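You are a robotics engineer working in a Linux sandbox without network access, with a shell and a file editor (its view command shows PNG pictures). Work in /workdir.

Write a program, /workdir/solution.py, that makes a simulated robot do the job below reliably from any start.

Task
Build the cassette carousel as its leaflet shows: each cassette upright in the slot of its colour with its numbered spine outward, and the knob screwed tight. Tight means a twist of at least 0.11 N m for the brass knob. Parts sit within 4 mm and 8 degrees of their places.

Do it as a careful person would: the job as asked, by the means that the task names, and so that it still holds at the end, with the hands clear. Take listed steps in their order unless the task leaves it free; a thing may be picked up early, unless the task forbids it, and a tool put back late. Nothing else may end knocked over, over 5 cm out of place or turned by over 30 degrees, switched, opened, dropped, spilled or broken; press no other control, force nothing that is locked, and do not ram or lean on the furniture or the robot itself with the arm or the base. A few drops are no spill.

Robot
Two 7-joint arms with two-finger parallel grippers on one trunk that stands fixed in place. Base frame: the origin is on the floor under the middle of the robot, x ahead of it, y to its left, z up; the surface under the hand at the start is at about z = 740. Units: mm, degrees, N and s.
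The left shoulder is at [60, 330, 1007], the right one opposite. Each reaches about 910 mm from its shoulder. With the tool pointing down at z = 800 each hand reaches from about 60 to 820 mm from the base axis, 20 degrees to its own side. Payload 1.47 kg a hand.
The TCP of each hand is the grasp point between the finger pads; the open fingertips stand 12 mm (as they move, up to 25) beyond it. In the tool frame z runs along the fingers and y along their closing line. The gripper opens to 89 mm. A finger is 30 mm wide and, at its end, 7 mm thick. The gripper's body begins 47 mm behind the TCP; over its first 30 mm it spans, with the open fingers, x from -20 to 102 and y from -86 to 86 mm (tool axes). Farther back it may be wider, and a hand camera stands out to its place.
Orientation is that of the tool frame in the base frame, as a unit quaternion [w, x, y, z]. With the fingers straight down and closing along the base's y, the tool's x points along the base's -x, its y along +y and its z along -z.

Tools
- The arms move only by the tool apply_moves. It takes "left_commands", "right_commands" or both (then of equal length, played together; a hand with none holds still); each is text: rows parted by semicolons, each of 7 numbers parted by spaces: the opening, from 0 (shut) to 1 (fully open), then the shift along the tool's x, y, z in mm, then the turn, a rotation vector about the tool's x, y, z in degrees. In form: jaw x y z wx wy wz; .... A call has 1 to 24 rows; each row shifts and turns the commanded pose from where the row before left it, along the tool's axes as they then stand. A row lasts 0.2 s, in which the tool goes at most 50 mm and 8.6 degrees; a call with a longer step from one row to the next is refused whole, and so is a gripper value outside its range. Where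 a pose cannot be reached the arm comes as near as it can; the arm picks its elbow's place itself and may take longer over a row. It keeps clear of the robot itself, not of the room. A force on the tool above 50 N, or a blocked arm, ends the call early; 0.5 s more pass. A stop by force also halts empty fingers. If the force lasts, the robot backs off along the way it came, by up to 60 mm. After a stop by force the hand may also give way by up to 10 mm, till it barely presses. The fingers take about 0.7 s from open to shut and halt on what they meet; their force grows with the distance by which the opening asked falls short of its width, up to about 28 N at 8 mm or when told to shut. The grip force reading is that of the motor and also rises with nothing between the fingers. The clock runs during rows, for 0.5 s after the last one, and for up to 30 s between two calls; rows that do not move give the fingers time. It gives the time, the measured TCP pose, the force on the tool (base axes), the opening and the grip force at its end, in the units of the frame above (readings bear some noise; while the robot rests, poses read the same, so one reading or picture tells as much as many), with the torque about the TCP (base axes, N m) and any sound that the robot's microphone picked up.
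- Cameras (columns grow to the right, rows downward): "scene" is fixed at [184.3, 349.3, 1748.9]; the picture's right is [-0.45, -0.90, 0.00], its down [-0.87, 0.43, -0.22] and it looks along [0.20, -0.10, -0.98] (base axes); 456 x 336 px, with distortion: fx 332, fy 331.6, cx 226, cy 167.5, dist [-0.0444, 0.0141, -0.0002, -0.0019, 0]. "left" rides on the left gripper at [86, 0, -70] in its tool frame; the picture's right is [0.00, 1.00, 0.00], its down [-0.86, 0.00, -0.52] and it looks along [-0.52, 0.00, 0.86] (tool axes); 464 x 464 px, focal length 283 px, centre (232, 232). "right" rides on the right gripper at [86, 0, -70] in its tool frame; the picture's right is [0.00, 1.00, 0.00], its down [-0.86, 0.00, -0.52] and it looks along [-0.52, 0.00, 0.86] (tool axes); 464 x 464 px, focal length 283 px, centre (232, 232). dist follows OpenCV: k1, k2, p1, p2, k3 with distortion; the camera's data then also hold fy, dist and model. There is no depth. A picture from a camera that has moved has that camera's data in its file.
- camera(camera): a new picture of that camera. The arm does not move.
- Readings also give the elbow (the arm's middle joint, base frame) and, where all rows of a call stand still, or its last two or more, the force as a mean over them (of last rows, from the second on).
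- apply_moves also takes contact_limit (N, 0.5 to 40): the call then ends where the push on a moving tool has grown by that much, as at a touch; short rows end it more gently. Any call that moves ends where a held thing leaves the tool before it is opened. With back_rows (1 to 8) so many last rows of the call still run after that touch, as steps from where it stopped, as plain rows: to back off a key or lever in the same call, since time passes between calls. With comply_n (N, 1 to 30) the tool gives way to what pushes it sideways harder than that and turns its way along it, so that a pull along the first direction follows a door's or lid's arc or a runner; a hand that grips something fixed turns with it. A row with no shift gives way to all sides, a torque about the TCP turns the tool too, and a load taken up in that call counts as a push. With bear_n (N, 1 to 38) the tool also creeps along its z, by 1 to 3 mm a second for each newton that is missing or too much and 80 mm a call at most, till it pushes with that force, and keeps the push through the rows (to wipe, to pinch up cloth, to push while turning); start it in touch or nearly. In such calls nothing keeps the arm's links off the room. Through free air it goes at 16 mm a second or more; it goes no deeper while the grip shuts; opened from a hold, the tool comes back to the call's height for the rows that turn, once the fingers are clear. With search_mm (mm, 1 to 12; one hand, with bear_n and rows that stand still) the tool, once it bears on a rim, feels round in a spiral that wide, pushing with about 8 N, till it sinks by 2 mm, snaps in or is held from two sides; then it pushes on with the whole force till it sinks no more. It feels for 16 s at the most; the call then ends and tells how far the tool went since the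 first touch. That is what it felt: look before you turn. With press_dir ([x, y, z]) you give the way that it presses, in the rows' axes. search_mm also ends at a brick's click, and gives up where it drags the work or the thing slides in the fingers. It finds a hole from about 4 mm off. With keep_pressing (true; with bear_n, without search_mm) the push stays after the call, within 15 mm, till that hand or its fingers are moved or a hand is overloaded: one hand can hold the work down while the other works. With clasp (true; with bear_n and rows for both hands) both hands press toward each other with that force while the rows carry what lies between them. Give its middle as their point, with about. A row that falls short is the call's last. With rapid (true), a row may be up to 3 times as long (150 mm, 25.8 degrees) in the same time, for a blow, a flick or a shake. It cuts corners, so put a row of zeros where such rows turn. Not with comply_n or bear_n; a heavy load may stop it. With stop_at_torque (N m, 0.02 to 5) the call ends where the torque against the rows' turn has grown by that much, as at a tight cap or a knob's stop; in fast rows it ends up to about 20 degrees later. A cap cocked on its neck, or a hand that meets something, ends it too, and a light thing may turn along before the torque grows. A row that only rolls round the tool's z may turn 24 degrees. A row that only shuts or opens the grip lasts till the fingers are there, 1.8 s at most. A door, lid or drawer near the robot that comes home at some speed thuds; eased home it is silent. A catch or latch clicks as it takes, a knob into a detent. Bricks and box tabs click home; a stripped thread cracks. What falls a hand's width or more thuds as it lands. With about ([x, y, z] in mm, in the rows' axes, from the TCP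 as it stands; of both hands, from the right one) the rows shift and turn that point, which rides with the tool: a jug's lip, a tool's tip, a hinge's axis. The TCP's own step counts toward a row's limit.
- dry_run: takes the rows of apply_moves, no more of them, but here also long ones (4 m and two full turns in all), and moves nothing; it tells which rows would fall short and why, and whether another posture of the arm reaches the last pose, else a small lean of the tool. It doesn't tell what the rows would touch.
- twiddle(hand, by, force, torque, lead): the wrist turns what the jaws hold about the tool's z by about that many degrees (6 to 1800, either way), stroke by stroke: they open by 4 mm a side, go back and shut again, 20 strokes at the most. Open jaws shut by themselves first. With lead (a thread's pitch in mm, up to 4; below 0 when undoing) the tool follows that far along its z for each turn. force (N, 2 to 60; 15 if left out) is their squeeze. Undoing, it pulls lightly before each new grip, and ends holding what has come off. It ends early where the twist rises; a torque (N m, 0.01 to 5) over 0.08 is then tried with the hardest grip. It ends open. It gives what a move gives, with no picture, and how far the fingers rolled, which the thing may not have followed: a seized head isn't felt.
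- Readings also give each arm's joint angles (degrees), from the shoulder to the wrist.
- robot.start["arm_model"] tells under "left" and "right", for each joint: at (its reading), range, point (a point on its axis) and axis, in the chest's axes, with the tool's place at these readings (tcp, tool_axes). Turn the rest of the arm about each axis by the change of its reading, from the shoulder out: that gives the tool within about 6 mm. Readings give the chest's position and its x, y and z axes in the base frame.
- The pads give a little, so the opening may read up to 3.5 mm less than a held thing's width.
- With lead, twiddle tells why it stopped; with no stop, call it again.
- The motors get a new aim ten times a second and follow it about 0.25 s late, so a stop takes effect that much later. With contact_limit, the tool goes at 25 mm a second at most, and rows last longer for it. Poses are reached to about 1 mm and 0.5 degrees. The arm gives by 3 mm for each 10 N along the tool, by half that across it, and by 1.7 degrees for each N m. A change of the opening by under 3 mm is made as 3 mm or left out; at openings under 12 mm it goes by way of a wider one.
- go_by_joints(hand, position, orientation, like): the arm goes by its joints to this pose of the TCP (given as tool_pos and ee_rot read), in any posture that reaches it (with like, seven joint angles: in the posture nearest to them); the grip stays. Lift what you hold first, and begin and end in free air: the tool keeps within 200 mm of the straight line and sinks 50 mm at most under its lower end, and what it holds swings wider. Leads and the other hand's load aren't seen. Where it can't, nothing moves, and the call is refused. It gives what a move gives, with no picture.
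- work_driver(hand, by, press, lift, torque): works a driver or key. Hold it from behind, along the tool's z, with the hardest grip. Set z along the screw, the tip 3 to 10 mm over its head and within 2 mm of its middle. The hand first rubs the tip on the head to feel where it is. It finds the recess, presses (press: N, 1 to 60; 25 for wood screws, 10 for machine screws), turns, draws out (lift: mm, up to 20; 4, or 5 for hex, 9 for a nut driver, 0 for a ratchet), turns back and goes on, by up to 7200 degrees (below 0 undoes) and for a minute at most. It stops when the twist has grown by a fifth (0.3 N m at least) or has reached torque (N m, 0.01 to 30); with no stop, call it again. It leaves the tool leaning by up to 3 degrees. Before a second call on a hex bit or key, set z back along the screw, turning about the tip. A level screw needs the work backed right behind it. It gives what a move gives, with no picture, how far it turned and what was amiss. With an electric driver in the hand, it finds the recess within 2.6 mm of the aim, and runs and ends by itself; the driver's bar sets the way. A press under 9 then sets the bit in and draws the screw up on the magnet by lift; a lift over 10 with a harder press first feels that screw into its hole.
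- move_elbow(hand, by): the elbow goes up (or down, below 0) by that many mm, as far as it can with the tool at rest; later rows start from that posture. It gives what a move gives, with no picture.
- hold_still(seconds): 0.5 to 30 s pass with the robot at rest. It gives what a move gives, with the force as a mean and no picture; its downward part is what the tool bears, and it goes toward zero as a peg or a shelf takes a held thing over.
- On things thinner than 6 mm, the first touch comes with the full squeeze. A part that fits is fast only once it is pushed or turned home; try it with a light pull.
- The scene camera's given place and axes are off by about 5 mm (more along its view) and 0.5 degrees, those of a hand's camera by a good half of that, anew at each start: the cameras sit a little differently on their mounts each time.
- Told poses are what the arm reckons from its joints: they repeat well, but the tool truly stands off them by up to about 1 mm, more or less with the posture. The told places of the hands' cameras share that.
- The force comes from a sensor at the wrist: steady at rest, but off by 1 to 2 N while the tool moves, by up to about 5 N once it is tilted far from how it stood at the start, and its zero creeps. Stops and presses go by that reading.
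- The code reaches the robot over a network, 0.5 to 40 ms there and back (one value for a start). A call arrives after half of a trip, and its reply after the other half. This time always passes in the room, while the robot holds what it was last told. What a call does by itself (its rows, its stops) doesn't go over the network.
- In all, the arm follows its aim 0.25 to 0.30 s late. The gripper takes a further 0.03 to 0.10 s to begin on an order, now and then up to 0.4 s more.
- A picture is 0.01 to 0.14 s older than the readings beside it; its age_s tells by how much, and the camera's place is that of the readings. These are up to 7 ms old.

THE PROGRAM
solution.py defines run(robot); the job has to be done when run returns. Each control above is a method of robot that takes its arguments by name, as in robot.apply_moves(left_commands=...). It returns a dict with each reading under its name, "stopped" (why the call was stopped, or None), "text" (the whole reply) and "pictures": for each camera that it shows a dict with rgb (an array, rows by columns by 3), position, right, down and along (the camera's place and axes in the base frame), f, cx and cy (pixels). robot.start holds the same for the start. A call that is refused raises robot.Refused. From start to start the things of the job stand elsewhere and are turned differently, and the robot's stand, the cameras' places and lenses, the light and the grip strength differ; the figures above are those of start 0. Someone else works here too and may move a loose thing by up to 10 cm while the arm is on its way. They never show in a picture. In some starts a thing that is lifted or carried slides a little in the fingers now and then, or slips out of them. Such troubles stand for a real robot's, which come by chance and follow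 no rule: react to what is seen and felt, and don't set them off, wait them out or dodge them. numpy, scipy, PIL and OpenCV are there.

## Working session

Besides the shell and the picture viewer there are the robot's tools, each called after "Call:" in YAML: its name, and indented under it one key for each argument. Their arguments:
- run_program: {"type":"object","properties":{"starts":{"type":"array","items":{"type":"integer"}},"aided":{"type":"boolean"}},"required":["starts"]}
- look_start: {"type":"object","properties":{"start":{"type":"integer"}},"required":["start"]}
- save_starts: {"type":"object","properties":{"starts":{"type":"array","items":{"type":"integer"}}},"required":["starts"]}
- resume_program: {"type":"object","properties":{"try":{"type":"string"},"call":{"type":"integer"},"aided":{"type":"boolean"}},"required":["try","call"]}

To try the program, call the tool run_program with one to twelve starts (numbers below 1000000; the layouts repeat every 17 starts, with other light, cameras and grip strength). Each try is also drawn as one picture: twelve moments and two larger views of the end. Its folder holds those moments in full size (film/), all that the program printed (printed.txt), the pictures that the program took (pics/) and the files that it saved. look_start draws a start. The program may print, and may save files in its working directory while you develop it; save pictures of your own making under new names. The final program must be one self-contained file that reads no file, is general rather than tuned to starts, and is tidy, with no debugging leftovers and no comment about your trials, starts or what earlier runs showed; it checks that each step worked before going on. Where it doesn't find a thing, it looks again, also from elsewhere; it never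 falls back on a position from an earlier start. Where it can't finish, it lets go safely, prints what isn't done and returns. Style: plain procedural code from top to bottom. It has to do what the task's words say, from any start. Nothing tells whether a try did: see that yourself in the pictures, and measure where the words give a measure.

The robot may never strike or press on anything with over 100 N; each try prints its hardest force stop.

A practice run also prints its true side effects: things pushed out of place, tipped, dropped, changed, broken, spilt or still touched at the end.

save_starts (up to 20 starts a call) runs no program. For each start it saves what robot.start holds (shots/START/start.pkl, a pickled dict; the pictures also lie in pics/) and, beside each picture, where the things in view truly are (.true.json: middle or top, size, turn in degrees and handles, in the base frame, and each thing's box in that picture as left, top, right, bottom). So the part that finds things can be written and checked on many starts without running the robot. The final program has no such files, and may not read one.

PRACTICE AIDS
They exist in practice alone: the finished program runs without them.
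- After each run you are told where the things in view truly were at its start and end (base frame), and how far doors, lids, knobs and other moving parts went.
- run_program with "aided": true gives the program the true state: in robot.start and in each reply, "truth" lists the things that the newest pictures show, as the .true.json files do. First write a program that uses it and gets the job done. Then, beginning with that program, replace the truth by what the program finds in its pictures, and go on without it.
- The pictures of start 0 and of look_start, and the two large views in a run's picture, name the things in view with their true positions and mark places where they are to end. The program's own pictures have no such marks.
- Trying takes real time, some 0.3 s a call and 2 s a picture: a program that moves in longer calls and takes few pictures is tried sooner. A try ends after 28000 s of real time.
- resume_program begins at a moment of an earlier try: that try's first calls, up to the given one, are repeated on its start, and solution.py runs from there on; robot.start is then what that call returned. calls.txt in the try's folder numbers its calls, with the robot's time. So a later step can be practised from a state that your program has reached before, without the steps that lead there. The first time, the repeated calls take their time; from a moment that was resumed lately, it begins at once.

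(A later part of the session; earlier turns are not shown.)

```bash
cd /workdir && ls && cat st.sh && cat mk.sh && wc -l src/*.py && ls runs | tail -20
```

```text
__pycache__
ba.py
base.py
col.pkl
crop.py
dims.pkl
ds.py
e1.py
e10.py
e11.py
e12.py
e2.py
e3.py
e4.py
e5.py
e6.py
e7.py
e8.py
e9.py
ed.py
fit.py
fit2.py
lay.pkl
lay.py
lens.pkl
m1.py
m2.py
m3.py
m4.py
m5.py
m6.py
mk.sh
mk1
mock.py
mont.py
ov1.py
ov2.py
pics
pr.sh
runs
s7.pkl
shots
sift.py
solution.py
src
src_v1
src_v2
src_v3
st.sh
start0
states.pkl
strips.pkl
t1.py
t10.py
t11.py
t12.py
t13.py
t14.py
t15.py
t16.py
t17.py
t18.py
t19.py
t2.py
t20.py
t21.py
t22.py
t23.py
t3.py
t4.py
t5.py
t6.py
t7.py
t8.py
t9.py
t_ik.py
v
#!/bin/bash
for d in /workdir/runs/$1_start*; do echo "--- $(basename $d) $(tail -1 $d/trace.txt | cut -d' ' -f1-3)"; grep -E "TROUBLE|DROP|STOPPED|seek|Traceback|Error|DONE|NOTE" $d/log.txt | grep -v released | cut -c1-200; grep -E "^  grip" $d/log.txt | awk '$4>1.25*$3+0.05 || $4<0.55' ; grep -E "relocate" $d/log.txt | awk '$3<0.65'; done
#!/bin/bash
cd /workdir/src; cat [a-z]_*.py "$@" > ../solution.py; python3 -m py_compile ../solution.py
   128 src/a_head.py
   159 src/b_arm.py
   129 src/c_shapes.py
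   213 src/d_vision.py
    55 src/dev_drop.py
    39 src/dev_log.py
    24 src/dev_stats.py
    32 src/dev_survey.py
   197 src/e_find.py
   192 src/f_room.py
   311 src/g_watch.py
   408 src/h_hands.py
   299 src/i_job.py
  2186 total
028_start3
028_start9
029_start15
029_start16
029_start17
029_start18
030_start1
030_start10
030_start12
030_start13
030_start14
030_start2
030_start4
030_start5
031_start19
031_start20
031_start21
031_start23
031_start25
031_start26
```

```bash
cd /workdir && cat src/a_head.py src/b_arm.py src/c_shapes.py
```

```text
"""Build the cassette carousel as its leaflet shows.

Order: bearing, platter and column onto the foot's spindle, the eight cassettes
into their slots, then the crown, and the knob screwed tight.

Units are mm, degrees and N, in the base frame. A thing's pose is a 4x4 matrix
with its origin in the middle of its underside. A hand's stance is
[x, y, z, heading, tilt, cant]: the heading is the way its camera side faces,
the tilt leans the fingers that way, and the cant is the slope of their closing line.
"""
from contextlib import suppress
from itertools import combinations, product
from types import SimpleNamespace

import cv2
import numpy as np
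from scipy.optimize import linear_sum_assignment
from scipy.spatial import ConvexHull, KDTree
from scipy.spatial.transform import Rotation

TABLE = 740.0
FULL_GAP = 89.0
UP = np.array([0.0, 0.0, 1.0])
ALL_ROUND = np.arange(0, 360, 10)
CAMERA = np.array([86.0, 0.0, -70.0])              # in the tool frame
SIGHT = np.array([-0.516, 0.0, 0.857])


class Trouble(Exception):
    """A step did not work; the message says what was seen or felt."""


# ---------------------------------------------------------------- geometry

def unit(v):
    return v / np.maximum(np.linalg.norm(v, axis=-1, keepdims=True), 1e-9)


def wrap(angle):
    return (angle + 180.0) % 360.0 - 180.0


def azimuth(v):
    v = np.asarray(v)
    return np.degrees(np.arctan2(v[..., 1], v[..., 0]))


def level(angle):
    """The level unit vector with this azimuth."""
    a = np.radians(angle)
    return np.stack([np.cos(a), np.sin(a), np.zeros_like(a)], -1)


def pose_at(position, yaw=0.0, pitch=0.0, roll=0.0):
    pose = np.eye(4)
    pose[:3, :3] = Rotation.from_euler("ZYX", [yaw, pitch, roll], degrees=True).as_matrix()
    pose[:3, 3] = position
    return pose


def placed(pose, points):
    return np.asarray(points) @ pose[:3, :3].T + pose[:3, 3]


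def plumb(heading, cant):
    """The steepest way up between the fingers."""
    slope = np.radians(cant)[..., None]
    return UP * np.cos(slope) + level(heading + 90) * np.sin(slope)


def tool_axes(heading, tilt, cant=0.0):
    """The tool's axes as matrix columns, for one stance or many."""
    ahead, up, lean = level(heading), plumb(heading, cant), np.radians(tilt)[..., None]
    x = ahead * np.cos(lean) + up * np.sin(lean)
    z = ahead * np.sin(lean) - up * np.cos(lean)
    return np.stack([x, np.cross(z, x), z], -1)


def tool_pose(stance):
    pose = np.eye(4)
    pose[:3, :3] = tool_axes(*stance[3:])
    pose[:3, 3] = stance[:3]
    return pose


def raised(stances, by):
    out = np.array(stances, float)
    out[..., :3] += by * plumb(out[..., 3], out[..., 5])
    return out


def stances_with(point, at, headings, tilts):
    """All stances of these headings and tilts that bring a point of the tool to a place."""
    heading, tilt = (g.ravel() for g in np.meshgrid(np.asarray(headings, float), np.asarray(tilts, float)))
    return np.column_stack([at - tool_axes(heading, tilt) @ np.asarray(point, float), heading, tilt, 0 * tilt])


def swung(stances, axis, angle):
    """The stances turned about an upright axis."""
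    out = np.array(stances, float)
    out[..., :3] = placed(pose_at(axis, angle), out[..., :3] - axis)
    out[..., 3] += angle
    return out


def apart(pose, other):
    return np.linalg.norm(pose[:3, 3] - other[:3, 3])


def lean_of(pose):
    return np.degrees(np.arccos(np.clip(pose[2, 2], -1, 1)))


def spun(pose, angle):
    """A pose turned about its own z."""
    return pose @ pose_at([0, 0, 0], angle)


def in_steps(stances, step, turn=8.0):
    """The way through these stances, cut into short steps; the first stance is left out."""
    out = []
    for a, b in zip(stances[:-1], stances[1:]):
        d = b - a
        d[3] = wrap(d[3])
        count = int(np.ceil(max(np.linalg.norm(d[:3]) / step, np.linalg.norm(d[3:]) / turn, 1)))
        out += [a + d * k / count for k in range(1, count + 1)]
    return np.array(out)


# ---------------------------------------------------------------- the arms

def arm_of(start, hand):
    """One arm's joint axes and tool in the base frame, at the joint angles of the start."""
    model = start["arm_model"][hand]
    chest, chest_axes = np.array(start["chest position"]), np.array(start["chest axes"])
    points = chest + np.array(model["point"]) @ chest_axes
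    axes = unit(np.array(model["axis"]) @ chest_axes)
    tool = (np.array(model["tool_axes"]) @ chest_axes).T
    return SimpleNamespace(
        points=points, axes=axes, at=np.array(model["at"]), limits=np.array(model["range"]),
        tcp=chest + np.array(model["tcp"]) @ chest_axes, tool=tool, shoulder=points[0],
        hand=hand, outboard=np.sign(points[0, 1]), gap=start[hand + "_finger_gap"])


def bearing_from(arm, points):
    return azimuth(np.asarray(points)[..., :2] - arm.shoulder[:2])


def links(arm, joints):
    """Joint points, joint axes and the tool for each row of joint angles."""
    turn, shift = np.tile(np.eye(3), (len(joints), 1, 1)), np.zeros((len(joints), 3))
    points, axes = [], []
    for k in range(7):
        points.append(turn @ arm.points[k] + shift)
        axes.append(turn @ arm.axes[k])
        turn = Rotation.from_rotvec(axes[k] * (joints[:, k, None] - arm.at[k]), degrees=True).as_matrix() @ turn
        shift = points[k] - turn @ arm.points[k]
    return SimpleNamespace(points=np.stack(points, 1), axes=np.stack(axes, 1),
                           tcp=turn @ arm.tcp + shift, tool=turn @ arm.tool)


def postures(arm, stances, seed=None):
    """Joint angles for each stance, with the elbow up and no farther out than the shoulder.

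    Also gives the room that is left, in degrees, to the joints' ends and to the
    stretched elbow and wrist; it is below zero where the stance can't be had.
    """
    wanted = tool_axes(*stances[:, 3:].T)
    outward = bearing_from(arm, stances)
    if seed is None:
        seed = np.tile([0.0, 5, 0, 105, 0, 70, 0], (len(stances), 1))
        seed[:, 0] = -arm.outboard * outward
        seed[:, 6] = arm.outboard * wrap(stances[:, 3] - outward)
    joints = np.array(seed, float)
    for _ in range(30):
        now = links(arm, joints)
        moves = np.cross(now.axes, now.tcp[:, None] - now.points) * np.pi / 180
        turn = Rotation.from_matrix(wanted @ now.tool.transpose(0, 2, 1)).as_rotvec(degrees=True)
        miss = np.hstack([stances[:, :3] - now.tcp, 4 * turn])
        elbow_out = np.maximum((now.points[:, 3, 1] - arm.shoulder[1]) * arm.outboard + 15, 0)
        elbow_moves = np.cross(now.axes, now.points[:, 3:4] - now.points)[..., 1] * np.pi / 180 * arm.outboard
        elbow_moves *= (np.arange(7) < 3) * (elbow_out > 0)[:, None]
        wishes = np.stack([0.03 * elbow_moves, np.broadcast_to(0.02 * np.eye(7)[2], joints.shape)], -1)
        slope = np.concatenate([moves, 4 * now.axes, wishes], -1)
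        error = np.column_stack([miss, -0.03 * elbow_out, -0.02 * joints[:, 2]])
        damping = 1e-3 + 0.05 * np.linalg.norm(miss, axis=1)
        normal = slope @ slope.transpose(0, 2, 1) + damping[:, None, None] * np.eye(7)
        step = np.linalg.solve(normal, slope @ error[..., None])[..., 0]
        joints += step / np.maximum(np.abs(step).max(1, keepdims=True) / 15, 1)
    room = np.min([*(joints - arm.limits[:, 0]).T - 8, *(arm.limits[:, 1] - joints).T - 8,
                   joints[:, 3] - 42, np.abs(joints[:, 5]) - 12], axis=0)
    return joints, np.where(np.linalg.norm(miss, axis=1) < 2, room, -100)


def fingertip(gap):
    """How far the fingertips stand beyond the TCP at this opening."""
    return np.interp(gap, [0, 18, 40, 54, 67, 89], [25.0, 25.3, 24.2, 22.5, 19.6, 12.3])


def reading(job, what):
    return np.array(job.reply[f"{job.arm.hand}_{what}"], float)


def measured_pose(job):
    w, x, y, z = reading(job, "ee_rot")
    pose = np.eye(4)
    pose[:3, :3] = Rotation.from_quat([x, y, z, w]).as_matrix()
    pose[:3, 3] = reading(job, "tool_pos")
    return pose


def stance_now(job):
    pose = measured_pose(job)
    return np.array([*pose[:3, 3], azimuth(pose[:3, 1]) + 90,
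                     *np.degrees([np.arctan2(pose[2, 0], -pose[2, 2]), np.arcsin(pose[2, 1])])])


def call(job, control, **arguments):
    """Use one of the robot's controls; gives the reason why it stopped early, or None."""
    try:
        job.reply = getattr(job.robot, control)(**arguments)
    except job.robot.Refused as refusal:
        raise Trouble(f"a move was refused: {refusal}") from None
    trace(job, control, arguments)
    if job.held and reading(job, "finger_gap") < job.width - 7:
        name, job.held = job.held, None
        job.poses[name] = measured_pose(job) @ job.grip
        job.lost.add(name)
        raise Trouble(f"the {name} left the fingers")
    return job.reply["stopped"]


def send(job, rows, **options):
    """Play rows of shifts and turns in the tool's axes."""
    jaw = job.arm.gap / FULL_GAP
    for first in range(0, len(rows), 24):
        text = "; ".join(" ".join(f"{v:.3f}" for v in (jaw, *row)) for row in rows[first:first + 24])
        stopped = call(job, "apply_moves", **{job.arm.hand + "_commands": text}, **options)
        if stopped:
            return stopped
    return None


def shift(job, by, step, **options):
    """Shift the hand by so much in the base frame, in rows of this length."""
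    count = max(int(np.ceil(np.linalg.norm(by) / step)), 1)
    return send(job, [[*np.asarray(by) @ measured_pose(job)[:3, :3] / count, 0, 0, 0]] * count, **options)


def follow(job, stances, step=30.0, **options):
    """Go through the stances in straight lines, from where the hand is measured to be."""
    rows, last = [], measured_pose(job)
    for stance in in_steps([stance_now(job), *stances], step, turn=7.0):
        pose = tool_pose(stance)
        change = np.linalg.inv(last) @ pose
        turn = Rotation.from_matrix(change[:3, :3]).as_rotvec(degrees=True)
        parts = int(np.ceil(max(np.linalg.norm(turn), 1e-6) / 8.4))
        rows += [[*change[:3, 3] / parts, *turn / parts]] * parts
        last = pose
    return send(job, rows, **options)


def go(job, stance, step=30.0, **options):
    """Go straight to a stance through free air."""
    for _ in range(3):
        stopped = follow(job, [stance], step, **options)
        if stopped and "left the tool" in stopped:
            continue
        if stopped or apart(measured_pose(job), tool_pose(stance)) < 2.5:
            break
    if stopped or apart(measured_pose(job), tool_pose(stance)) > 8:
        raise Trouble("the hand met something on its way" if stopped else "the hand can't reach that far")


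def swing_to(job, joints):
    chain = links(job.arm, joints[None])
    x, y, z, w = Rotation.from_matrix(chain.tool[0]).as_quat().tolist()
    stopped = call(job, "go_by_joints", hand=job.arm.hand, position=chain.tcp[0].tolist(),
                   orientation=[w, x, y, z], like=joints.tolist())
    if stopped:
        raise Trouble(f"the arm was stopped on its way: {stopped}")


def set_gap(job, gap):
    if gap != job.arm.gap:
        job.arm.gap = gap
        send(job, [[0] * 6])

# ---------------------------------------------------------------- shapes of the parts

def convex(corners):
    """A convex piece: its bounding planes, and points along its edges with the two faces at each."""
    hull = ConvexHull(corners)
    normals, rows = hull.equations[:, :3], []
    for face, (vertices, neighbours) in enumerate(zip(hull.simplices, hull.neighbors)):
        for k, other in enumerate(neighbours):
            if other > face and normals[face] @ normals[other] < 0.99999:
                a, b = hull.points[np.delete(vertices, k)]
                count = int(np.ceil(np.linalg.norm(b - a) / 4))
                rows += [[a + (b - a) * (i + 0.5) / count, (b - a) / count, normals[face], normals[other]]
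                         for i in range(count)]
    return SimpleNamespace(planes=np.unique(hull.equations.round(5), axis=0), edges=np.array(rows),
                           corners=hull.points)


def lathe(*profile):
    """A round piece from (radius, height) pairs."""
    sides = 24 if max(r for r, _ in profile) < 8 else 48
    ring = level(np.arange(sides) * 360 / sides) * (1 + (np.pi / sides) ** 2 / 3)
    return convex(np.vstack([ring * r + UP * z for r, z in profile]))


def block(xs, ys, zs, yaw=0.0):
    return convex(placed(pose_at([0, 0, 0], yaw), [[x, y, z] for x in xs for y in ys for z in zs]))


def shape(*pieces):
    corners = np.vstack([p.corners for p in pieces])
    return SimpleNamespace(pieces=pieces, edges=np.vstack([p.edges for p in pieces]), corners=corners,
                           height=corners[:, 2].max(), radius=np.linalg.norm(corners[:, :2], axis=1).max())


def moved_piece(piece, pose):
    normals = piece.planes[:, :3] @ pose[:3, :3].T
    edges = piece.edges @ pose[:3, :3].T
    edges[:, 0] += pose[:3, 3]
    return SimpleNamespace(planes=np.column_stack([normals, piece.planes[:, 3] - normals @ pose[:3, 3]]),
                           edges=edges, corners=placed(pose, piece.corners))


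def bore(height):
    return lathe((5.5, -0.05), (5.5, height + 0.05))


def trough(yaw):
    """One of the platter's slots: two side walls, the outer wall and the inner tab."""
    return [block((45, 102), (9.3, 11.8), (3, 20.3), yaw), block((45, 102), (-9.3, -11.8), (3, 20.3), yaw),
            block((102, 104.9), (-12.5, 12.5), (3, 20.8), yaw), block((26.8, 29.3), (-8.2, 8.2), (3, 20.8), yaw)]


SLOTS = ["red", "orange", "yellow", "green", "teal", "blue", "purple", "pink"]    # anticlockwise
HUES = np.array([357, 27, 49, 130, 182, 222, 270, 330])
CASSETTE = shape(block((-34.5, 34.5), (-8.3, 8.3), (0, 109)))                      # the spine faces +x
CASSETTE_TOP = shape(block((-34.5, 34.5), (-8.3, 8.3), (108.9, 109)))
RACK_PLACES = [(x, y, 4) for x in (-52, 52) for y in (-69, -23, 23, 69)]
RACK_TOPS = shape(*[block((x - 34.5, x + 34.5), (y - 8.3, y + 8.3), (z + 108.9, z + 109)) for x, y, z in RACK_PLACES])
RACK = shape(block((-95, 95), (-94, 94), (0, 4.5)),
             *[block((x - 30, x + 30), (y + 9.4 * side, y + 15.2 * side), (0, 17.5)) for x, y, _ in RACK_PLACES for side in (-1, 1)])
LEAFLET = shape(convex(np.array([[x, y, z] for y in (-210, 210) for x, z in ((0, 0), (193, 0), (186, 265))], float)))
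SLOT = shape(block((27, 105), (-12, 12), (3, 21)))
DISC = [lathe((107.8, 0), (107.8, 5.3)), lathe((20.8, 1), (20.8, 46.3)), bore(46.3)]
SHAPES = {
    "foot": shape(lathe((66, 0), (66, 9.6), (63.5, 12.3), (12, 20.5)),
                  lathe((4.9, 15), (4.9, 170)), lathe((4.2, 165), (4.2, 180.5), (3.2, 181.5))),
    "bearing": shape(lathe((20.5, 0), (20.5, 11.3)), bore(11.3)),
    "platter": shape(*DISC, *[piece for k in range(8) for piece in trough(45 * k)]),
    "column": shape(lathe((13.7, 0), (13.7, 72)), bore(72)),
    "crown": shape(lathe((41.8, 0), (41.8, 5.7)), lathe((19.8, 1), (19.8, 19.8)), bore(19.8)),
    "knob": shape(lathe((11.2, 0), (11.2, 16)), lathe((13.7, 13), (15.8, 16), (15.8, 25.8), (13.6, 29), (6.3, 31))),
    **{colour: CASSETTE for colour in SLOTS}}

# Where each part belongs on the carousel, whose x runs along the red slot.
SEATS = {
    **{name: pose_at([0, 0, z]) for name, z in
       (("foot", 0), ("bearing", 20.5), ("platter", 32), ("column", 77), ("crown", 149), ("knob", 170))},
    **{colour: pose_at(level(45 * k) * 66 + 37 * UP, 45 * k) for k, colour in enumerate(SLOTS)}}
ORDER = ["foot", "bearing", "platter", "column", "green", "yellow", "orange", "red",
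         "pink", "purple", "blue", "teal", "crown", "knob"]
EITHER_WAY_UP = ("bearing", "column")
STUD_TOP, SHOULDER, SLOT_LIP = TABLE + 182, TABLE + 170, TABLE + 53

# How wide each part is where it's gripped, and how far above its underside the fingers end.
GRIPS = {"foot": (9.8, 153), "bearing": (41, 1.5), "platter": (41.6, 27.7), "column": (27.4, 50),
         "crown": (39.6, 7.5), "knob": (31.6, 10.5), **{colour: (16.6, 82) for colour in SLOTS}}


# Where else a part can be gripped: its width there, how far that stretches to each side of its axis, and up it.
WAISTS = {"bearing": [(41, 0, 2, 9)], "platter": [(41.6, 0, 29, 44)],
          "column": [(27.4, 0, 3, 69)], "crown": [(39.6, 0, 8, 18), (83.6, 0, 1, 5)], "knob": [(31.6, 0, 17, 25)],
          **{colour: [(16.6, 32, 3, 106), (69, 6, 3, 106)] for colour in SLOTS}}

# The leans with which a part can be let go on the table, and how far each leaves it from standing right.
RESTS = {"bearing": {0: 0, 180: 0, 30: 1}, "platter": {0: 0}, "column": {0: 0, 180: 0, 90: 6},
         "crown": {0: 0, 30: 1, 60: 2, 180: 8}, "knob": {0: 0, 12: 1, 90: 6}, **{colour: {0: 0, 90: 6} for colour in SLOTS}}


def cassette_skin():
    """Points on a cassette about its middle, their normals, and how each counts the three maps of colour_maps."""
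    coloured, white, rows = (1, 0, -0.3), (-0.3, 0.6, -0.25), []
    for side in (-1, 1):
        for x in (-32, -22, -11, 0, 11, 22, 32):
            rows += [[x, 8.3 * side, z, 0, side, 0, *(white if abs(x) < 28 and 6 < z < 52 else coloured)] for z in np.linspace(3, 106, 12)]
            rows += [[x, y, 54.5 + 54.5 * side, 0, 0, side, *coloured] for y in (-4, 4)]
    rows = np.float32(rows)
    return SimpleNamespace(points=rows[:, :3] - np.float32(54.5 * UP), normals=rows[:, 3:6], weights=rows[:, 6:] / 40)


SKIN = cassette_skin()


def shape_of(job, name):
    """A part's shape; the foot's takes in what has been put on its spindle."""
    if name != "foot":
        return SHAPES[name]
    return shape(*[moved_piece(piece, SEATS[part]) for part in ["foot", *job.built[1:]] if part not in SLOTS
                   for piece in SHAPES[part].pieces])


def middle_of(name, pose):
    return placed(pose, SHAPES[name].height / 2 * UP)


def pose_of(job, name):
    if name == job.held:
        return measured_pose(job) @ job.grip
    return job.poses["foot"] @ SEATS[name] if name in job.built else job.poses[name]
```

```bash
cd /workdir && cat src/d_vision.py src/e_find.py
```

```text
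# ---------------------------------------------------------------- pictures

def corrected(view, lens):
    """The camera's true axes (as rows) and place, given how it sits off its told mount."""
    axes = Rotation.from_rotvec(lens[3:], degrees=True).as_matrix().T @ view.told_axes
    return axes, view.told_position + lens[:3] @ view.told_axes


def project(view, points):
    seen = (points - view.position.astype(points.dtype)) @ view.axes.T.astype(points.dtype)
    return seen[..., :2] * (view.focal / np.maximum(seen[..., 2:], 1)) + view.centre.astype(points.dtype)


def sample(image, pixels):
    flat = pixels.reshape(-1, pixels.shape[-2], 2).astype(np.float32)
    values = [cv2.remap(image, flat[k:k + 30000], None, cv2.INTER_LINEAR) for k in range(0, len(flat), 30000)]
    return np.concatenate(values).reshape(*pixels.shape[:-1], -1)


def clear_of_fingers(view, tool, gap):
    """A mask of the pixels that the hand's own fingers and body leave free."""
    mask = np.ones(view.rgb.shape[:2], np.uint8)
    tip, inner = fingertip(gap), gap / 2
    parts = [[(x, y, -44) for x in (-30, 24) for y in (-55, 55)] + [(x, y, -68) for x in (-30, 24) for y in (-55, 55)]]
    for side in (-1, 1):
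        parts.append([(x, side * (inner + y), tip + z) for x in (-16, 16)
                      for y, z in ((-0.5, 1), (8, 1), (13, -14), (13, -42), (-0.5, -42))])
        parts.append([(x, side * (inner + y), z) for x in (-14, 14)
                      for y, z in ((0, tip - 38), (16, tip - 36), (44, -50), (44, -64), (-inner + 4, -56))])
    for corners in parts:
        pixels = project(view, placed(tool, np.array(corners, float)))
        cv2.fillConvexPoly(mask, cv2.convexHull(pixels.round().astype(np.int32)), 0)
    return cv2.erode(mask, np.ones((5, 5), np.uint8), borderValue=0).astype(np.float32)


def make_view(picture, lens, tool, gap):
    """A picture with its camera, and maps of its edges' directions that don't depend on the light."""
    view = SimpleNamespace(
        told_axes=np.array([picture["right"], picture["down"], picture["along"]]),
        told_position=np.array(picture["position"]), focal=float(picture["f"]),
        centre=np.array([picture["cx"] - 0.5, picture["cy"] - 0.5]), tool=tool,
        rgb=cv2.GaussianBlur(picture["rgb"].astype(np.float32), (0, 0), 0.7))
    view.axes, view.position = corrected(view, lens)
    free = clear_of_fingers(view, tool, gap)
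    slope = (cv2.Scharr(view.rgb, -1, 1, 0) + 1j * cv2.Scharr(view.rgb, -1, 0, 1)) / 32
    doubled = np.sum(slope ** 2, -1)
    energy = np.abs(doubled).astype(np.float32)
    floor = (1.5 + 0.02 * view.rgb.mean(-1)) ** 2
    around = cv2.GaussianBlur(energy, (0, 0), 3.0) + floor
    doubled = doubled / np.sqrt((energy + floor) * around) * free
    view.sharp = np.dstack([doubled.real, doubled.imag, free]).astype(np.float32)
    view.soft = cv2.GaussianBlur(view.sharp, (0, 0), 1.6) * np.float32([1.6, 1.6, 1])
    return view


def look(job):
    send(job, [[0] * 6])
    picture = job.robot.camera(camera=job.arm.hand)["pictures"][job.arm.hand]
    keep(job, picture)
    return make_view(picture, job.lens, measured_pose(job), float(reading(job, "finger_gap")))


def hidden(points, eye, pieces):
    """Which points have one of these pieces between them and the eye."""
    out = np.zeros(len(points), bool)
    for piece in pieces:
        depth = points @ piece.planes[:, :3].T + piece.planes[:, 3] + 0.02
        rate = (eye - points) @ piece.planes[:, :3].T
        crossing = -depth / np.where(np.abs(rate) < 1e-9, 1e-9, rate)
        enters = np.where(rate < 0, crossing, 0).max(1)
        leaves = np.where(rate >= 0, crossing, 1).min(1)
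        out |= np.maximum(enters, 0) < leaves
    return out


def behind(points, view, blockers):
    """Which points are hidden from the camera by one of these things, given as (model, pose) pairs."""
    out = np.zeros(len(points), bool)
    for model, pose in blockers:
        back = np.linalg.inv(pose)
        out[~out] = hidden(placed(back, points[~out]), placed(back, view.position), model.pieces)
    return out


def outline(model, pose, view, blockers=()):
    """The model's visible edge points, each with its doubled direction in the picture and its weight."""
    eye = placed(np.linalg.inv(pose), view.position)
    points, tangents, first, second = model.edges.transpose(1, 0, 2)
    facing = [np.sum(normals * (eye - points), -1) > 0 for normals in (first, second)]
    rim = facing[0] != facing[1]
    keep = np.flatnonzero(rim | (facing[0] & (np.sum(first * second, -1) < 0.3)))
    keep = keep[~behind(placed(pose, points[keep]), view, [(model, pose), *blockers])]
    world = placed(pose, points[keep])
    run = project(view, placed(pose, points[keep] + tangents[keep])) - project(view, world)
    normal = run[:, 1] - 1j * run[:, 0]
    weight = np.minimum(np.abs(normal), 12) * np.where(rim[keep], 1.0, 0.5)
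    doubled = np.exp(2j * np.angle(normal)) * weight
    return world.astype(np.float32), np.column_stack([doubled.real, doubled.imag, weight]).astype(np.float32)


def match(view, edge_map, points, weights):
    """For each set of outline points: the edge evidence found, and the length of outline in view."""
    if not len(weights):
        return np.zeros((2, len(points)))
    found = np.einsum("knc,nc->ck", sample(edge_map, project(view, points)), weights)
    return np.array([found[0] + found[1], found[2]])


def in_view(view, point, margin=40):
    pixel = project(view, np.asarray(point, float))
    return bool(np.all(pixel > -margin) and np.all(pixel < np.array(view.rgb.shape[1::-1]) + margin))


def scan(model, views, spots, poses):
    """Try the model, lying as in each of the poses, at every spot; gives the fits, spots by poses."""
    sums = np.zeros((2, len(spots), len(poses)))
    tiles = np.unique(spots[:, :2] // 60, axis=0, return_inverse=True)[1].ravel()
    for tile in range(tiles.max() + 1):
        members = np.flatnonzero(tiles == tile)
        middle = spots[members].mean(0)
        shifts = (spots[members] - middle)[:, None].astype(np.float32)
        for view in views:
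            if in_view(view, middle):
                for k, pose in enumerate(poses):
                    points, weights = outline(model, pose_at(middle) @ pose, view)
                    stride = len(points) // 70 + 1
                    sums[:, members, k] += match(view, view.soft, points[::stride] + shifts, weights[::stride] * stride)
    return sums[0] / (sums[1] + 4 * model.radius)


def refine(model, pose, views, spread, axes=np.eye(3), blockers=(), pivot=None):
    """The best fit near this pose, and the pose that gives it. The spread is how far to shift along and turn about the axes."""
    random = np.random.default_rng(0)
    spread = np.array(spread, float)
    if pivot is None:
        pivot = placed(pose, [0, 0, model.height / 2])

    def moved(change):
        out = np.eye(4)
        out[:3, :3] = Rotation.from_rotvec(axes @ change[3:], degrees=True).as_matrix()
        out[:3, 3] = pivot - out[:3, :3] @ pivot + axes @ change[:3]
        return out @ pose

    mean, scatter = np.zeros(6), np.diag(spread)
    for turn in range(12):
        if turn % 4 == 0:
            base, lines = mean, [outline(model, moved(mean), view, blockers) for view in views]
        changes = mean + random.standard_normal((160, 6)) @ scatter
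        shift, spin = (np.float32((changes - base)[:, k:k + 3] @ axes.T)[:, None] for k in (0, 3))
        sums = np.zeros((2, len(changes)))
        for view, (points, weights) in zip(views, lines):
            tried = points + shift + np.cross(np.radians(spin), points - np.float32(pivot + axes @ base[:3]))
            sums += match(view, view.soft if turn < 3 else view.sharp, tried, weights)
        fits = sums[0] / (sums[1] + model.radius * np.clip(len(views), 1, 4))
        best = np.argsort(0.01 * np.sum((changes / np.maximum(spread, 1e-9)) ** 2, 1) - fits)[:20]
        scatter = 1.1 * np.linalg.qr((changes[best] - (changes[best].mean(0) + mean) / 2) / np.sqrt(20), "r")
        mean = changes[best].mean(0)
    return float(fits[best].mean()), moved(mean)



def edge_misses(view, points, weights, reach):
    """For outline points: how far across the outline the picture's edge lies, in pixels, how plain
    that edge is, and how the miss changes as the point moves along the camera's axes."""
    half = np.arctan2(weights[:, 1], weights[:, 0]) / 2
    normals = np.column_stack([np.cos(half), np.sin(half)])
    steps = np.arange(-reach, reach + 0.1, 0.5)
    found = sample(view.sharp, project(view, points)[:, None] + steps[:, None] * normals[:, None])
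    strength = np.einsum("nsc,nc->ns", found, weights * [1, 1, 0]) / np.maximum(weights[:, 2:], 1e-6)
    peaks = (strength[:, 1:-1] > strength[:, :-2]) & (strength[:, 1:-1] >= strength[:, 2:])
    best = np.argmax(peaks * strength[:, 1:-1] * np.exp(-0.7 * (steps[1:-1] / reach) ** 2), 1)
    rows = np.arange(len(points))
    before, top, after = (strength[rows, best + k] for k in range(3))
    miss = steps[best + 1] + 0.25 * (after - before) / np.maximum(2 * top - before - after, 1e-6)
    plain = peaks[rows, best] * np.clip(top - 0.4, 0, 1) * weights[:, 2] * (found[..., 2].min(1) > 0.9)
    seen = (points - view.position) @ view.axes.T
    slope = np.column_stack([normals, -np.sum(normals * seen[:, :2], 1) / seen[:, 2]]) * view.focal / seen[:, 2:]
    return np.clip(miss, -reach, reach), plain * (seen[:, 2] > 30), slope, seen


def calibrate(views, things, lens, reach):
    """How the camera sits on its mount, from things at rest on the table seen from several sides.

    The things, as [model, pose] pairs, and the views are corrected along the way. At first
    an outline may lie this many pixels off its edge.
    """
    prior = np.concatenate([[3, 3, 3, 0.3, 0.3, 0.3], np.tile([20, 20, 0.5, 10], len(things)),
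                            np.tile([0.4, 0.4, 0.4, 0.04, 0.04, 0.04], len(views))])
    state = np.zeros(len(prior))
    state[:6] = lens
    first = [pose for _, pose in things]
    of_view = 6 + 4 * len(things) + 6 * np.arange(len(views))[:, None] + np.arange(6)
    for reach in np.geomspace(reach, 2, 4 + reach):
        normal, pull = np.diag(1.0 / prior ** 2), -state / prior ** 2
        for view, own in zip(views, of_view):
            view.axes, view.position = corrected(view, state[:6] + state[own])
            for k, (model, pose) in enumerate(things):
                if not in_view(view, pose[:3, 3]):
                    continue
                points, weights = outline(model, pose, view)
                miss, plain, slope, seen = edge_misses(view, points, weights, reach)
                camera = -np.hstack([slope, np.radians(np.cross(seen, slope))])
                shift = slope @ view.axes
                jacobian = np.column_stack([camera, camera, shift, np.radians(np.cross(points - pose[:3, 3], shift)[:, 2])])
                trust = 0.2 * plain / (1 + (3 * miss / reach) ** 2) ** 2
                columns = np.concatenate([np.arange(6), own, 6 + 4 * k + np.arange(4)])
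                normal[np.ix_(columns, columns)] += jacobian.T @ (jacobian * trust[:, None])
                pull[columns] += jacobian.T @ (trust * miss)
        state += np.linalg.solve(normal, pull)
        for thing, pose, change in zip(things, first, state[6:6 + 4 * len(things)].reshape(-1, 4)):
            thing[1] = pose_at(pose[:3, 3] + change[:3], change[3]) @ pose_at(-pose[:3, 3]) @ pose
    return state[:6]

# ---------------------------------------------------------------- finding the parts

def grid(low, high, step, z=TABLE):
    x, y = np.meshgrid(np.arange(low[0], high[0], step), np.arange(low[1], high[1], step))
    return np.column_stack([x.ravel(), y.ravel(), np.full(x.size, z)])


def colours_at(view, points):
    """The colour at each point; not a number where the picture doesn't show it."""
    pixels = project(view, points)[:, None]
    return np.where(sample(view.sharp, pixels)[:, 0, 2:] > 0.9, sample(view.rgb, pixels)[:, 0], np.nan)


def tints_in(rgb):
    """Hue and saturation as one complex number."""
    return rgb.dot(np.exp(2j * np.pi * np.arange(3) / 3)) / (rgb.max(-1) + 8)


def tint_at(views, points):
    """The tint at each point, as the median of the pictures that show it."""
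    rgb = np.ma.masked_invalid([colours_at(view, points) for view in views])
    turned = tints_in(rgb)
    return (np.ma.median(turned.real, 0) + 1j * np.ma.median(turned.imag, 0)).filled(0)


def tint_of(views, pose, low, high):
    """The tint of a patch of a thing, given by two of its corners."""
    patch = np.random.default_rng(0).uniform(low, high, (30, 3))
    return tint_at(views, placed(pose, patch)).mean()


def candidates(model, views, spots, poses, count, blockers=()):
    """The best few places for the model among the spots, each refined, as (fit, pose), best first."""
    fits, found = scan(model, views, spots, poses), []
    while len(found) < count and fits.max() > 0.1:
        spot, k = np.unravel_index(fits.argmax(), fits.shape)
        pose = pose_at(spots[spot]) @ poses[k]
        near = [view for view in views if in_view(view, spots[spot], 100)]
        found.append(refine(model, pose, near, [3, 3, 0, 0, 0, 4 * (len(poses) > 1)], blockers=blockers))
        fits[np.linalg.norm(spots - spots[spot], axis=1) < 25] = 0
    return sorted(found, key=lambda pair: -pair[0])


def with_red_ahead(pose, views, lift=0.0, filled=()):
    """A pose on the platter's axis, turned by whole slots so that its x runs along the red one."""
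    tints = [[tint_of(views, pose @ pose_at(lift * UP, 45 * k), (50, -6, z), (95, 6, z)) for k in range(8)] for z in (12, 114)]
    agree = [sum(np.real(tints[colour in filled][(k + i) % 8] * np.exp(-1j * np.radians(HUES[i])))
                 for i, colour in enumerate(SLOTS)) for k in range(8)]
    agree[0] += 0.3
    return spun(pose, 45 * np.argmax(agree))


def turned_to_fit(model, pose, views, blockers=(), lift=0.0, filled=()):
    """The fit and pose of something with the platter's slots on it, once its axis is known."""
    turns = [pose_at(-pose[:3, 3]) @ spun(pose, yaw) for yaw in range(0, 45, 2)]
    best = turns[scan(model, views, pose[None, :3, 3], turns).argmax()]
    fit, pose = refine(model, pose_at(pose[:3, 3]) @ best, views, [2, 2, 0, 0, 0, 2], pose[:3, :3], blockers)
    return fit, with_red_ahead(pose, views, lift, filled)


def lettering(views, pose, blockers):
    """How much lettering each good picture of a cassette's narrow side on +x shows: over 1 on the spine, under 0.5 on the back."""
    strip = placed(pose, [[34.5, y, z] for z in range(63, 103, 3) for y in range(-2, 3)])
    amounts = []
    for view in views:
        light = np.log(colours_at(view, strip).max(-1) + 6).reshape(-1, 5).mean(1)
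        if unit(view.position - strip[35]) @ pose[:3, 0] > 0.3 and np.isfinite(light).all() and not behind(strip, view, blockers).any():
            amounts.append(5 * np.abs(np.diff(light, 2)).mean())
    return np.array(amounts)


def spine_ahead(views, pose, blockers):
    """Above zero as far as the pictures show a cassette's spine on its +x, below zero as far as they show its back there."""
    ahead, astern = (np.clip(lettering(views, side, blockers) - 0.6, -0.4, 1).sum() for side in (pose, spun(pose, 180)))
    return ahead - astern


def find_rack(views, spots):
    """The rack by the tops of its cassettes; gives its pose, and the pose of each colour."""
    tints = tint_at(views, spots + 113 * UP)
    vivid = np.abs(tints - np.median(tints.real) - 1j * np.median(tints.imag)) > 0.25
    nearest = np.abs(wrap(np.angle(tints, deg=True)[:, None] - HUES)).argmin(1)
    variety = sum(np.minimum(KDTree(spots[vivid & (nearest == k)]).query_ball_point(spots, 100, return_length=True), 25) for k in range(8))
    spots = spots[variety >= 0.8 * variety.max()]
    for fit, rack in candidates(RACK_TOPS, views, spots, [pose_at([0, 0, 0], yaw) for yaw in range(0, 180, 4)], 3):
        places = [rack @ pose_at(place) for place in RACK_PLACES]
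        spines = sum(spine_ahead(views, place, [(CASSETTE, other) for other in places if other is not place]) for place in places)
        places = [spun(place, 180 * (spines < 0)) for place in places]
        tints = np.array([tint_of(views, place, (-28, -5, 109), (28, 5, 109)) for place in places])
        off = np.abs(wrap(np.degrees(np.angle(tints))[:, None] - HUES))
        which, colours = linear_sum_assignment(off ** 2)
        log("rack", len(spots), fit, off[which, colours], "spines", spines)
        if off[which, colours].max() < 25:
            return rack, {SLOTS[k]: places[i] for i, k in zip(which, colours)}
    return None, {}


def covered(view, things):
    """A mask of the pixels that these things, as (model, pose) pairs, take up."""
    mask = np.zeros(view.rgb.shape[:2], np.uint8)
    for model, pose in things:
        for piece in model.pieces:
            pixels = np.clip(project(view, placed(pose, piece.corners)), -2000, 2000)
            cv2.fillConvexPoly(mask, cv2.convexHull(pixels.round().astype(np.int32)), 1)
    return cv2.dilate(mask, np.ones((5, 5), np.uint8))


def likeness(tints, colour, table):
    """How well tints agree with a cassette's colour, which gloss makes paler and light from the table warmer."""
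    hue = np.exp(1j * np.radians(HUES[SLOTS.index(colour)]))
    palest = abs(table) + 0.2 if abs(np.angle(table / hue, deg=True)) < 28 else 0.25
    along = np.array([tints, tints - 0.4 * table]) / hue
    return np.exp(-np.abs(along - np.clip(along.real, palest, 0.9)).min(0) / 0.05)


def colour_maps(view, name, table, others, alike):
    """Where a picture shows this cassette's colour, where white, and where the lack of them counts.

    Other things may hide the cassette. Alike holds, for each colour, the things
    that have it, or None if one of them may be anywhere.
    """
    tints, light = tints_in(view.rgb), view.rgb.max(-1) / np.median(view.rgb.max(-1))
    own, grey, wood = likeness(tints, name, table), *(np.exp(-np.abs(tints - share * table) / 0.05) for share in (0.3, 1))
    rivals = sum(likeness(tints, colour, table) * (1 if things is None else 3 * covered(view, things)) for colour, things in alike.items())
    whole = own + grey + wood + rivals + 0.03
    maps = np.dstack([own / whole, grey / whole * np.clip(3 * light - 1.8, 0, 1), 1 - 0.5 * covered(view, others)])
    return np.float32(maps * view.sharp[..., 2:])


def skin_fits(views, maps, middles, turns):
    """How well the colours of a cassette fit the pictures, for each of these middles and turns."""
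    middles, turns = np.float32(middles), np.float32(turns.as_matrix())
    points = middles[:, None] + SKIN.points @ turns.transpose(0, 2, 1)
    total = np.zeros(len(middles))
    for view, colours in zip(views, maps):
        facing = np.einsum("ni,nij->nj", unit(np.float32(view.position) - middles), turns) @ SKIN.normals.T
        total += np.einsum("np,npc,pc->n", np.maximum(facing - 0.15, 0) ** 0.7, sample(colours, project(view, points)), SKIN.weights)
    return total / len(views) - 0.02 * np.maximum(TABLE - points[..., 2].min(1), 0)


def guess_by_colour(views, maps, spot, random):
    """A pose near this spot in which a cassette's colours fit the pictures."""
    flips = Rotation.from_euler("x", 180 * (np.arange(600)[:, None] >= 520), degrees=True)
    middles, turns = spot + 18 * random.standard_normal((1500, 3)), Rotation.random(1500, random)
    for spread in np.geomspace(12, 1.5, 16):
        parents = np.argsort(-skin_fits(views, maps, middles, turns))[np.arange(600) % 40]
        jolts = spread * random.standard_normal((600, 6)) * (np.arange(600) >= 40)[:, None]
        middles = middles[parents] + 0.6 * jolts[:, :3]
        turns = turns[parents] * Rotation.from_rotvec(jolts[:, 3:], degrees=True) * flips
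    return pose_at(middles[0], *turns[0].as_euler("ZYX", degrees=True)) @ pose_at(-54.5 * UP)


def fit_cassette(views, maps, spot, blockers):
    """The fit and pose of a cassette that lies near this spot, whichever way; which side is its spine is left open."""
    random, found = np.random.default_rng(0), []
    maps = [cv2.GaussianBlur(colours, (0, 0), 2) for colours in maps]
    rests = [pose_at(z * UP, yaw, pitch, roll) @ pose_at(-54.5 * UP)
             for z, pitch, roll in ((56, 0, 0), (36, 90, 0), (8.3, 0, 90)) for yaw in range(0, 180, 6)]
    guesses = [pose for _, pose in candidates(CASSETTE, views, grid(spot[:2] - 50, spot[:2] + 50, 3), rests, 3, blockers)]
    for pose in guesses + [guess_by_colour(views, maps, spot, random) for _ in range(6)]:
        for spread in ([3, 3, 3, 3, 3, 3], [1, 1, 1, 1, 1, 1]):
            fit, pose = refine(CASSETTE, pose, views, spread, blockers=blockers)
        ends = np.array([pose, pose @ pose_at(109 * UP, roll=180)])
        colours = skin_fits(views, maps, [placed(end, 54.5 * UP) for end in ends], Rotation.from_matrix(ends[:, :3, :3]))
        found.append((fit + colours.max(), fit * (colours.max() > 0.07), ends[np.argmax(colours)]))
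        log("    skin", fit, colours, placed(pose, 54.5 * UP), lean_of(found[-1][2]))
    return max(found, key=lambda triple: triple[0])[1:]


def lying(model, leans, step):
    """Poses of a round part with these leans, toward every side, its middle over the origin and its lowest point at zero."""
    poses = []
    for lean in leans:
        pose = pose_at([0, 0, 0], 0, lean) @ pose_at(-model.height / 2 * UP)
        pose = pose_at(-placed(pose, model.corners)[:, 2].min() * UP) @ pose
        poses += [pose_at([0, 0, 0], yaw) @ pose for yaw in range(0, 360 if lean % 180 else 1, step)]
    return poses


def fit_round(model, leans, views, spot, blockers):
    """The fit and pose of a round part that lies near this spot, whichever way; standing on the table is the likeliest."""
    around = grid(spot[:2] - 12, spot[:2] + 13, 3, 0)
    fit, pose = (candidates(model, views, around + TABLE * UP, [np.eye(4)], 1, blockers) or [(0, pose_at(spot))])[0]
    found = [(fit + 0.08, fit, pose)]
    for lean in leans:
        poses = lying(model, [lean], 12)
        floor = spot[2] - placed(poses[0], model.height / 2 * UP)[2]
        spots = np.vstack([around + z * UP for z in np.arange(max(floor - 15, TABLE), max(floor + 16, TABLE + 4), 3)])
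        fits = scan(model, views, spots, poses)
        place, k = np.unravel_index(fits.argmax(), fits.shape)
        pose = pose_at(spots[place]) @ poses[k]
        for spread in ([2, 2, 2, 6, 6, 0], [1, 1, 1, 2, 2, 0]):
            fit, pose = refine(model, pose, views, spread, pose[:3, :3], blockers)
        found.append((fit - 0.1 * max(TABLE - 1.5 - placed(pose, model.corners)[:, 2].min(), 0), fit, pose))
    log("    round", [(round(fit, 2), round(lean_of(pose))) for _, fit, pose in found])
    return max(found, key=lambda triple: triple[0])[1:]
```

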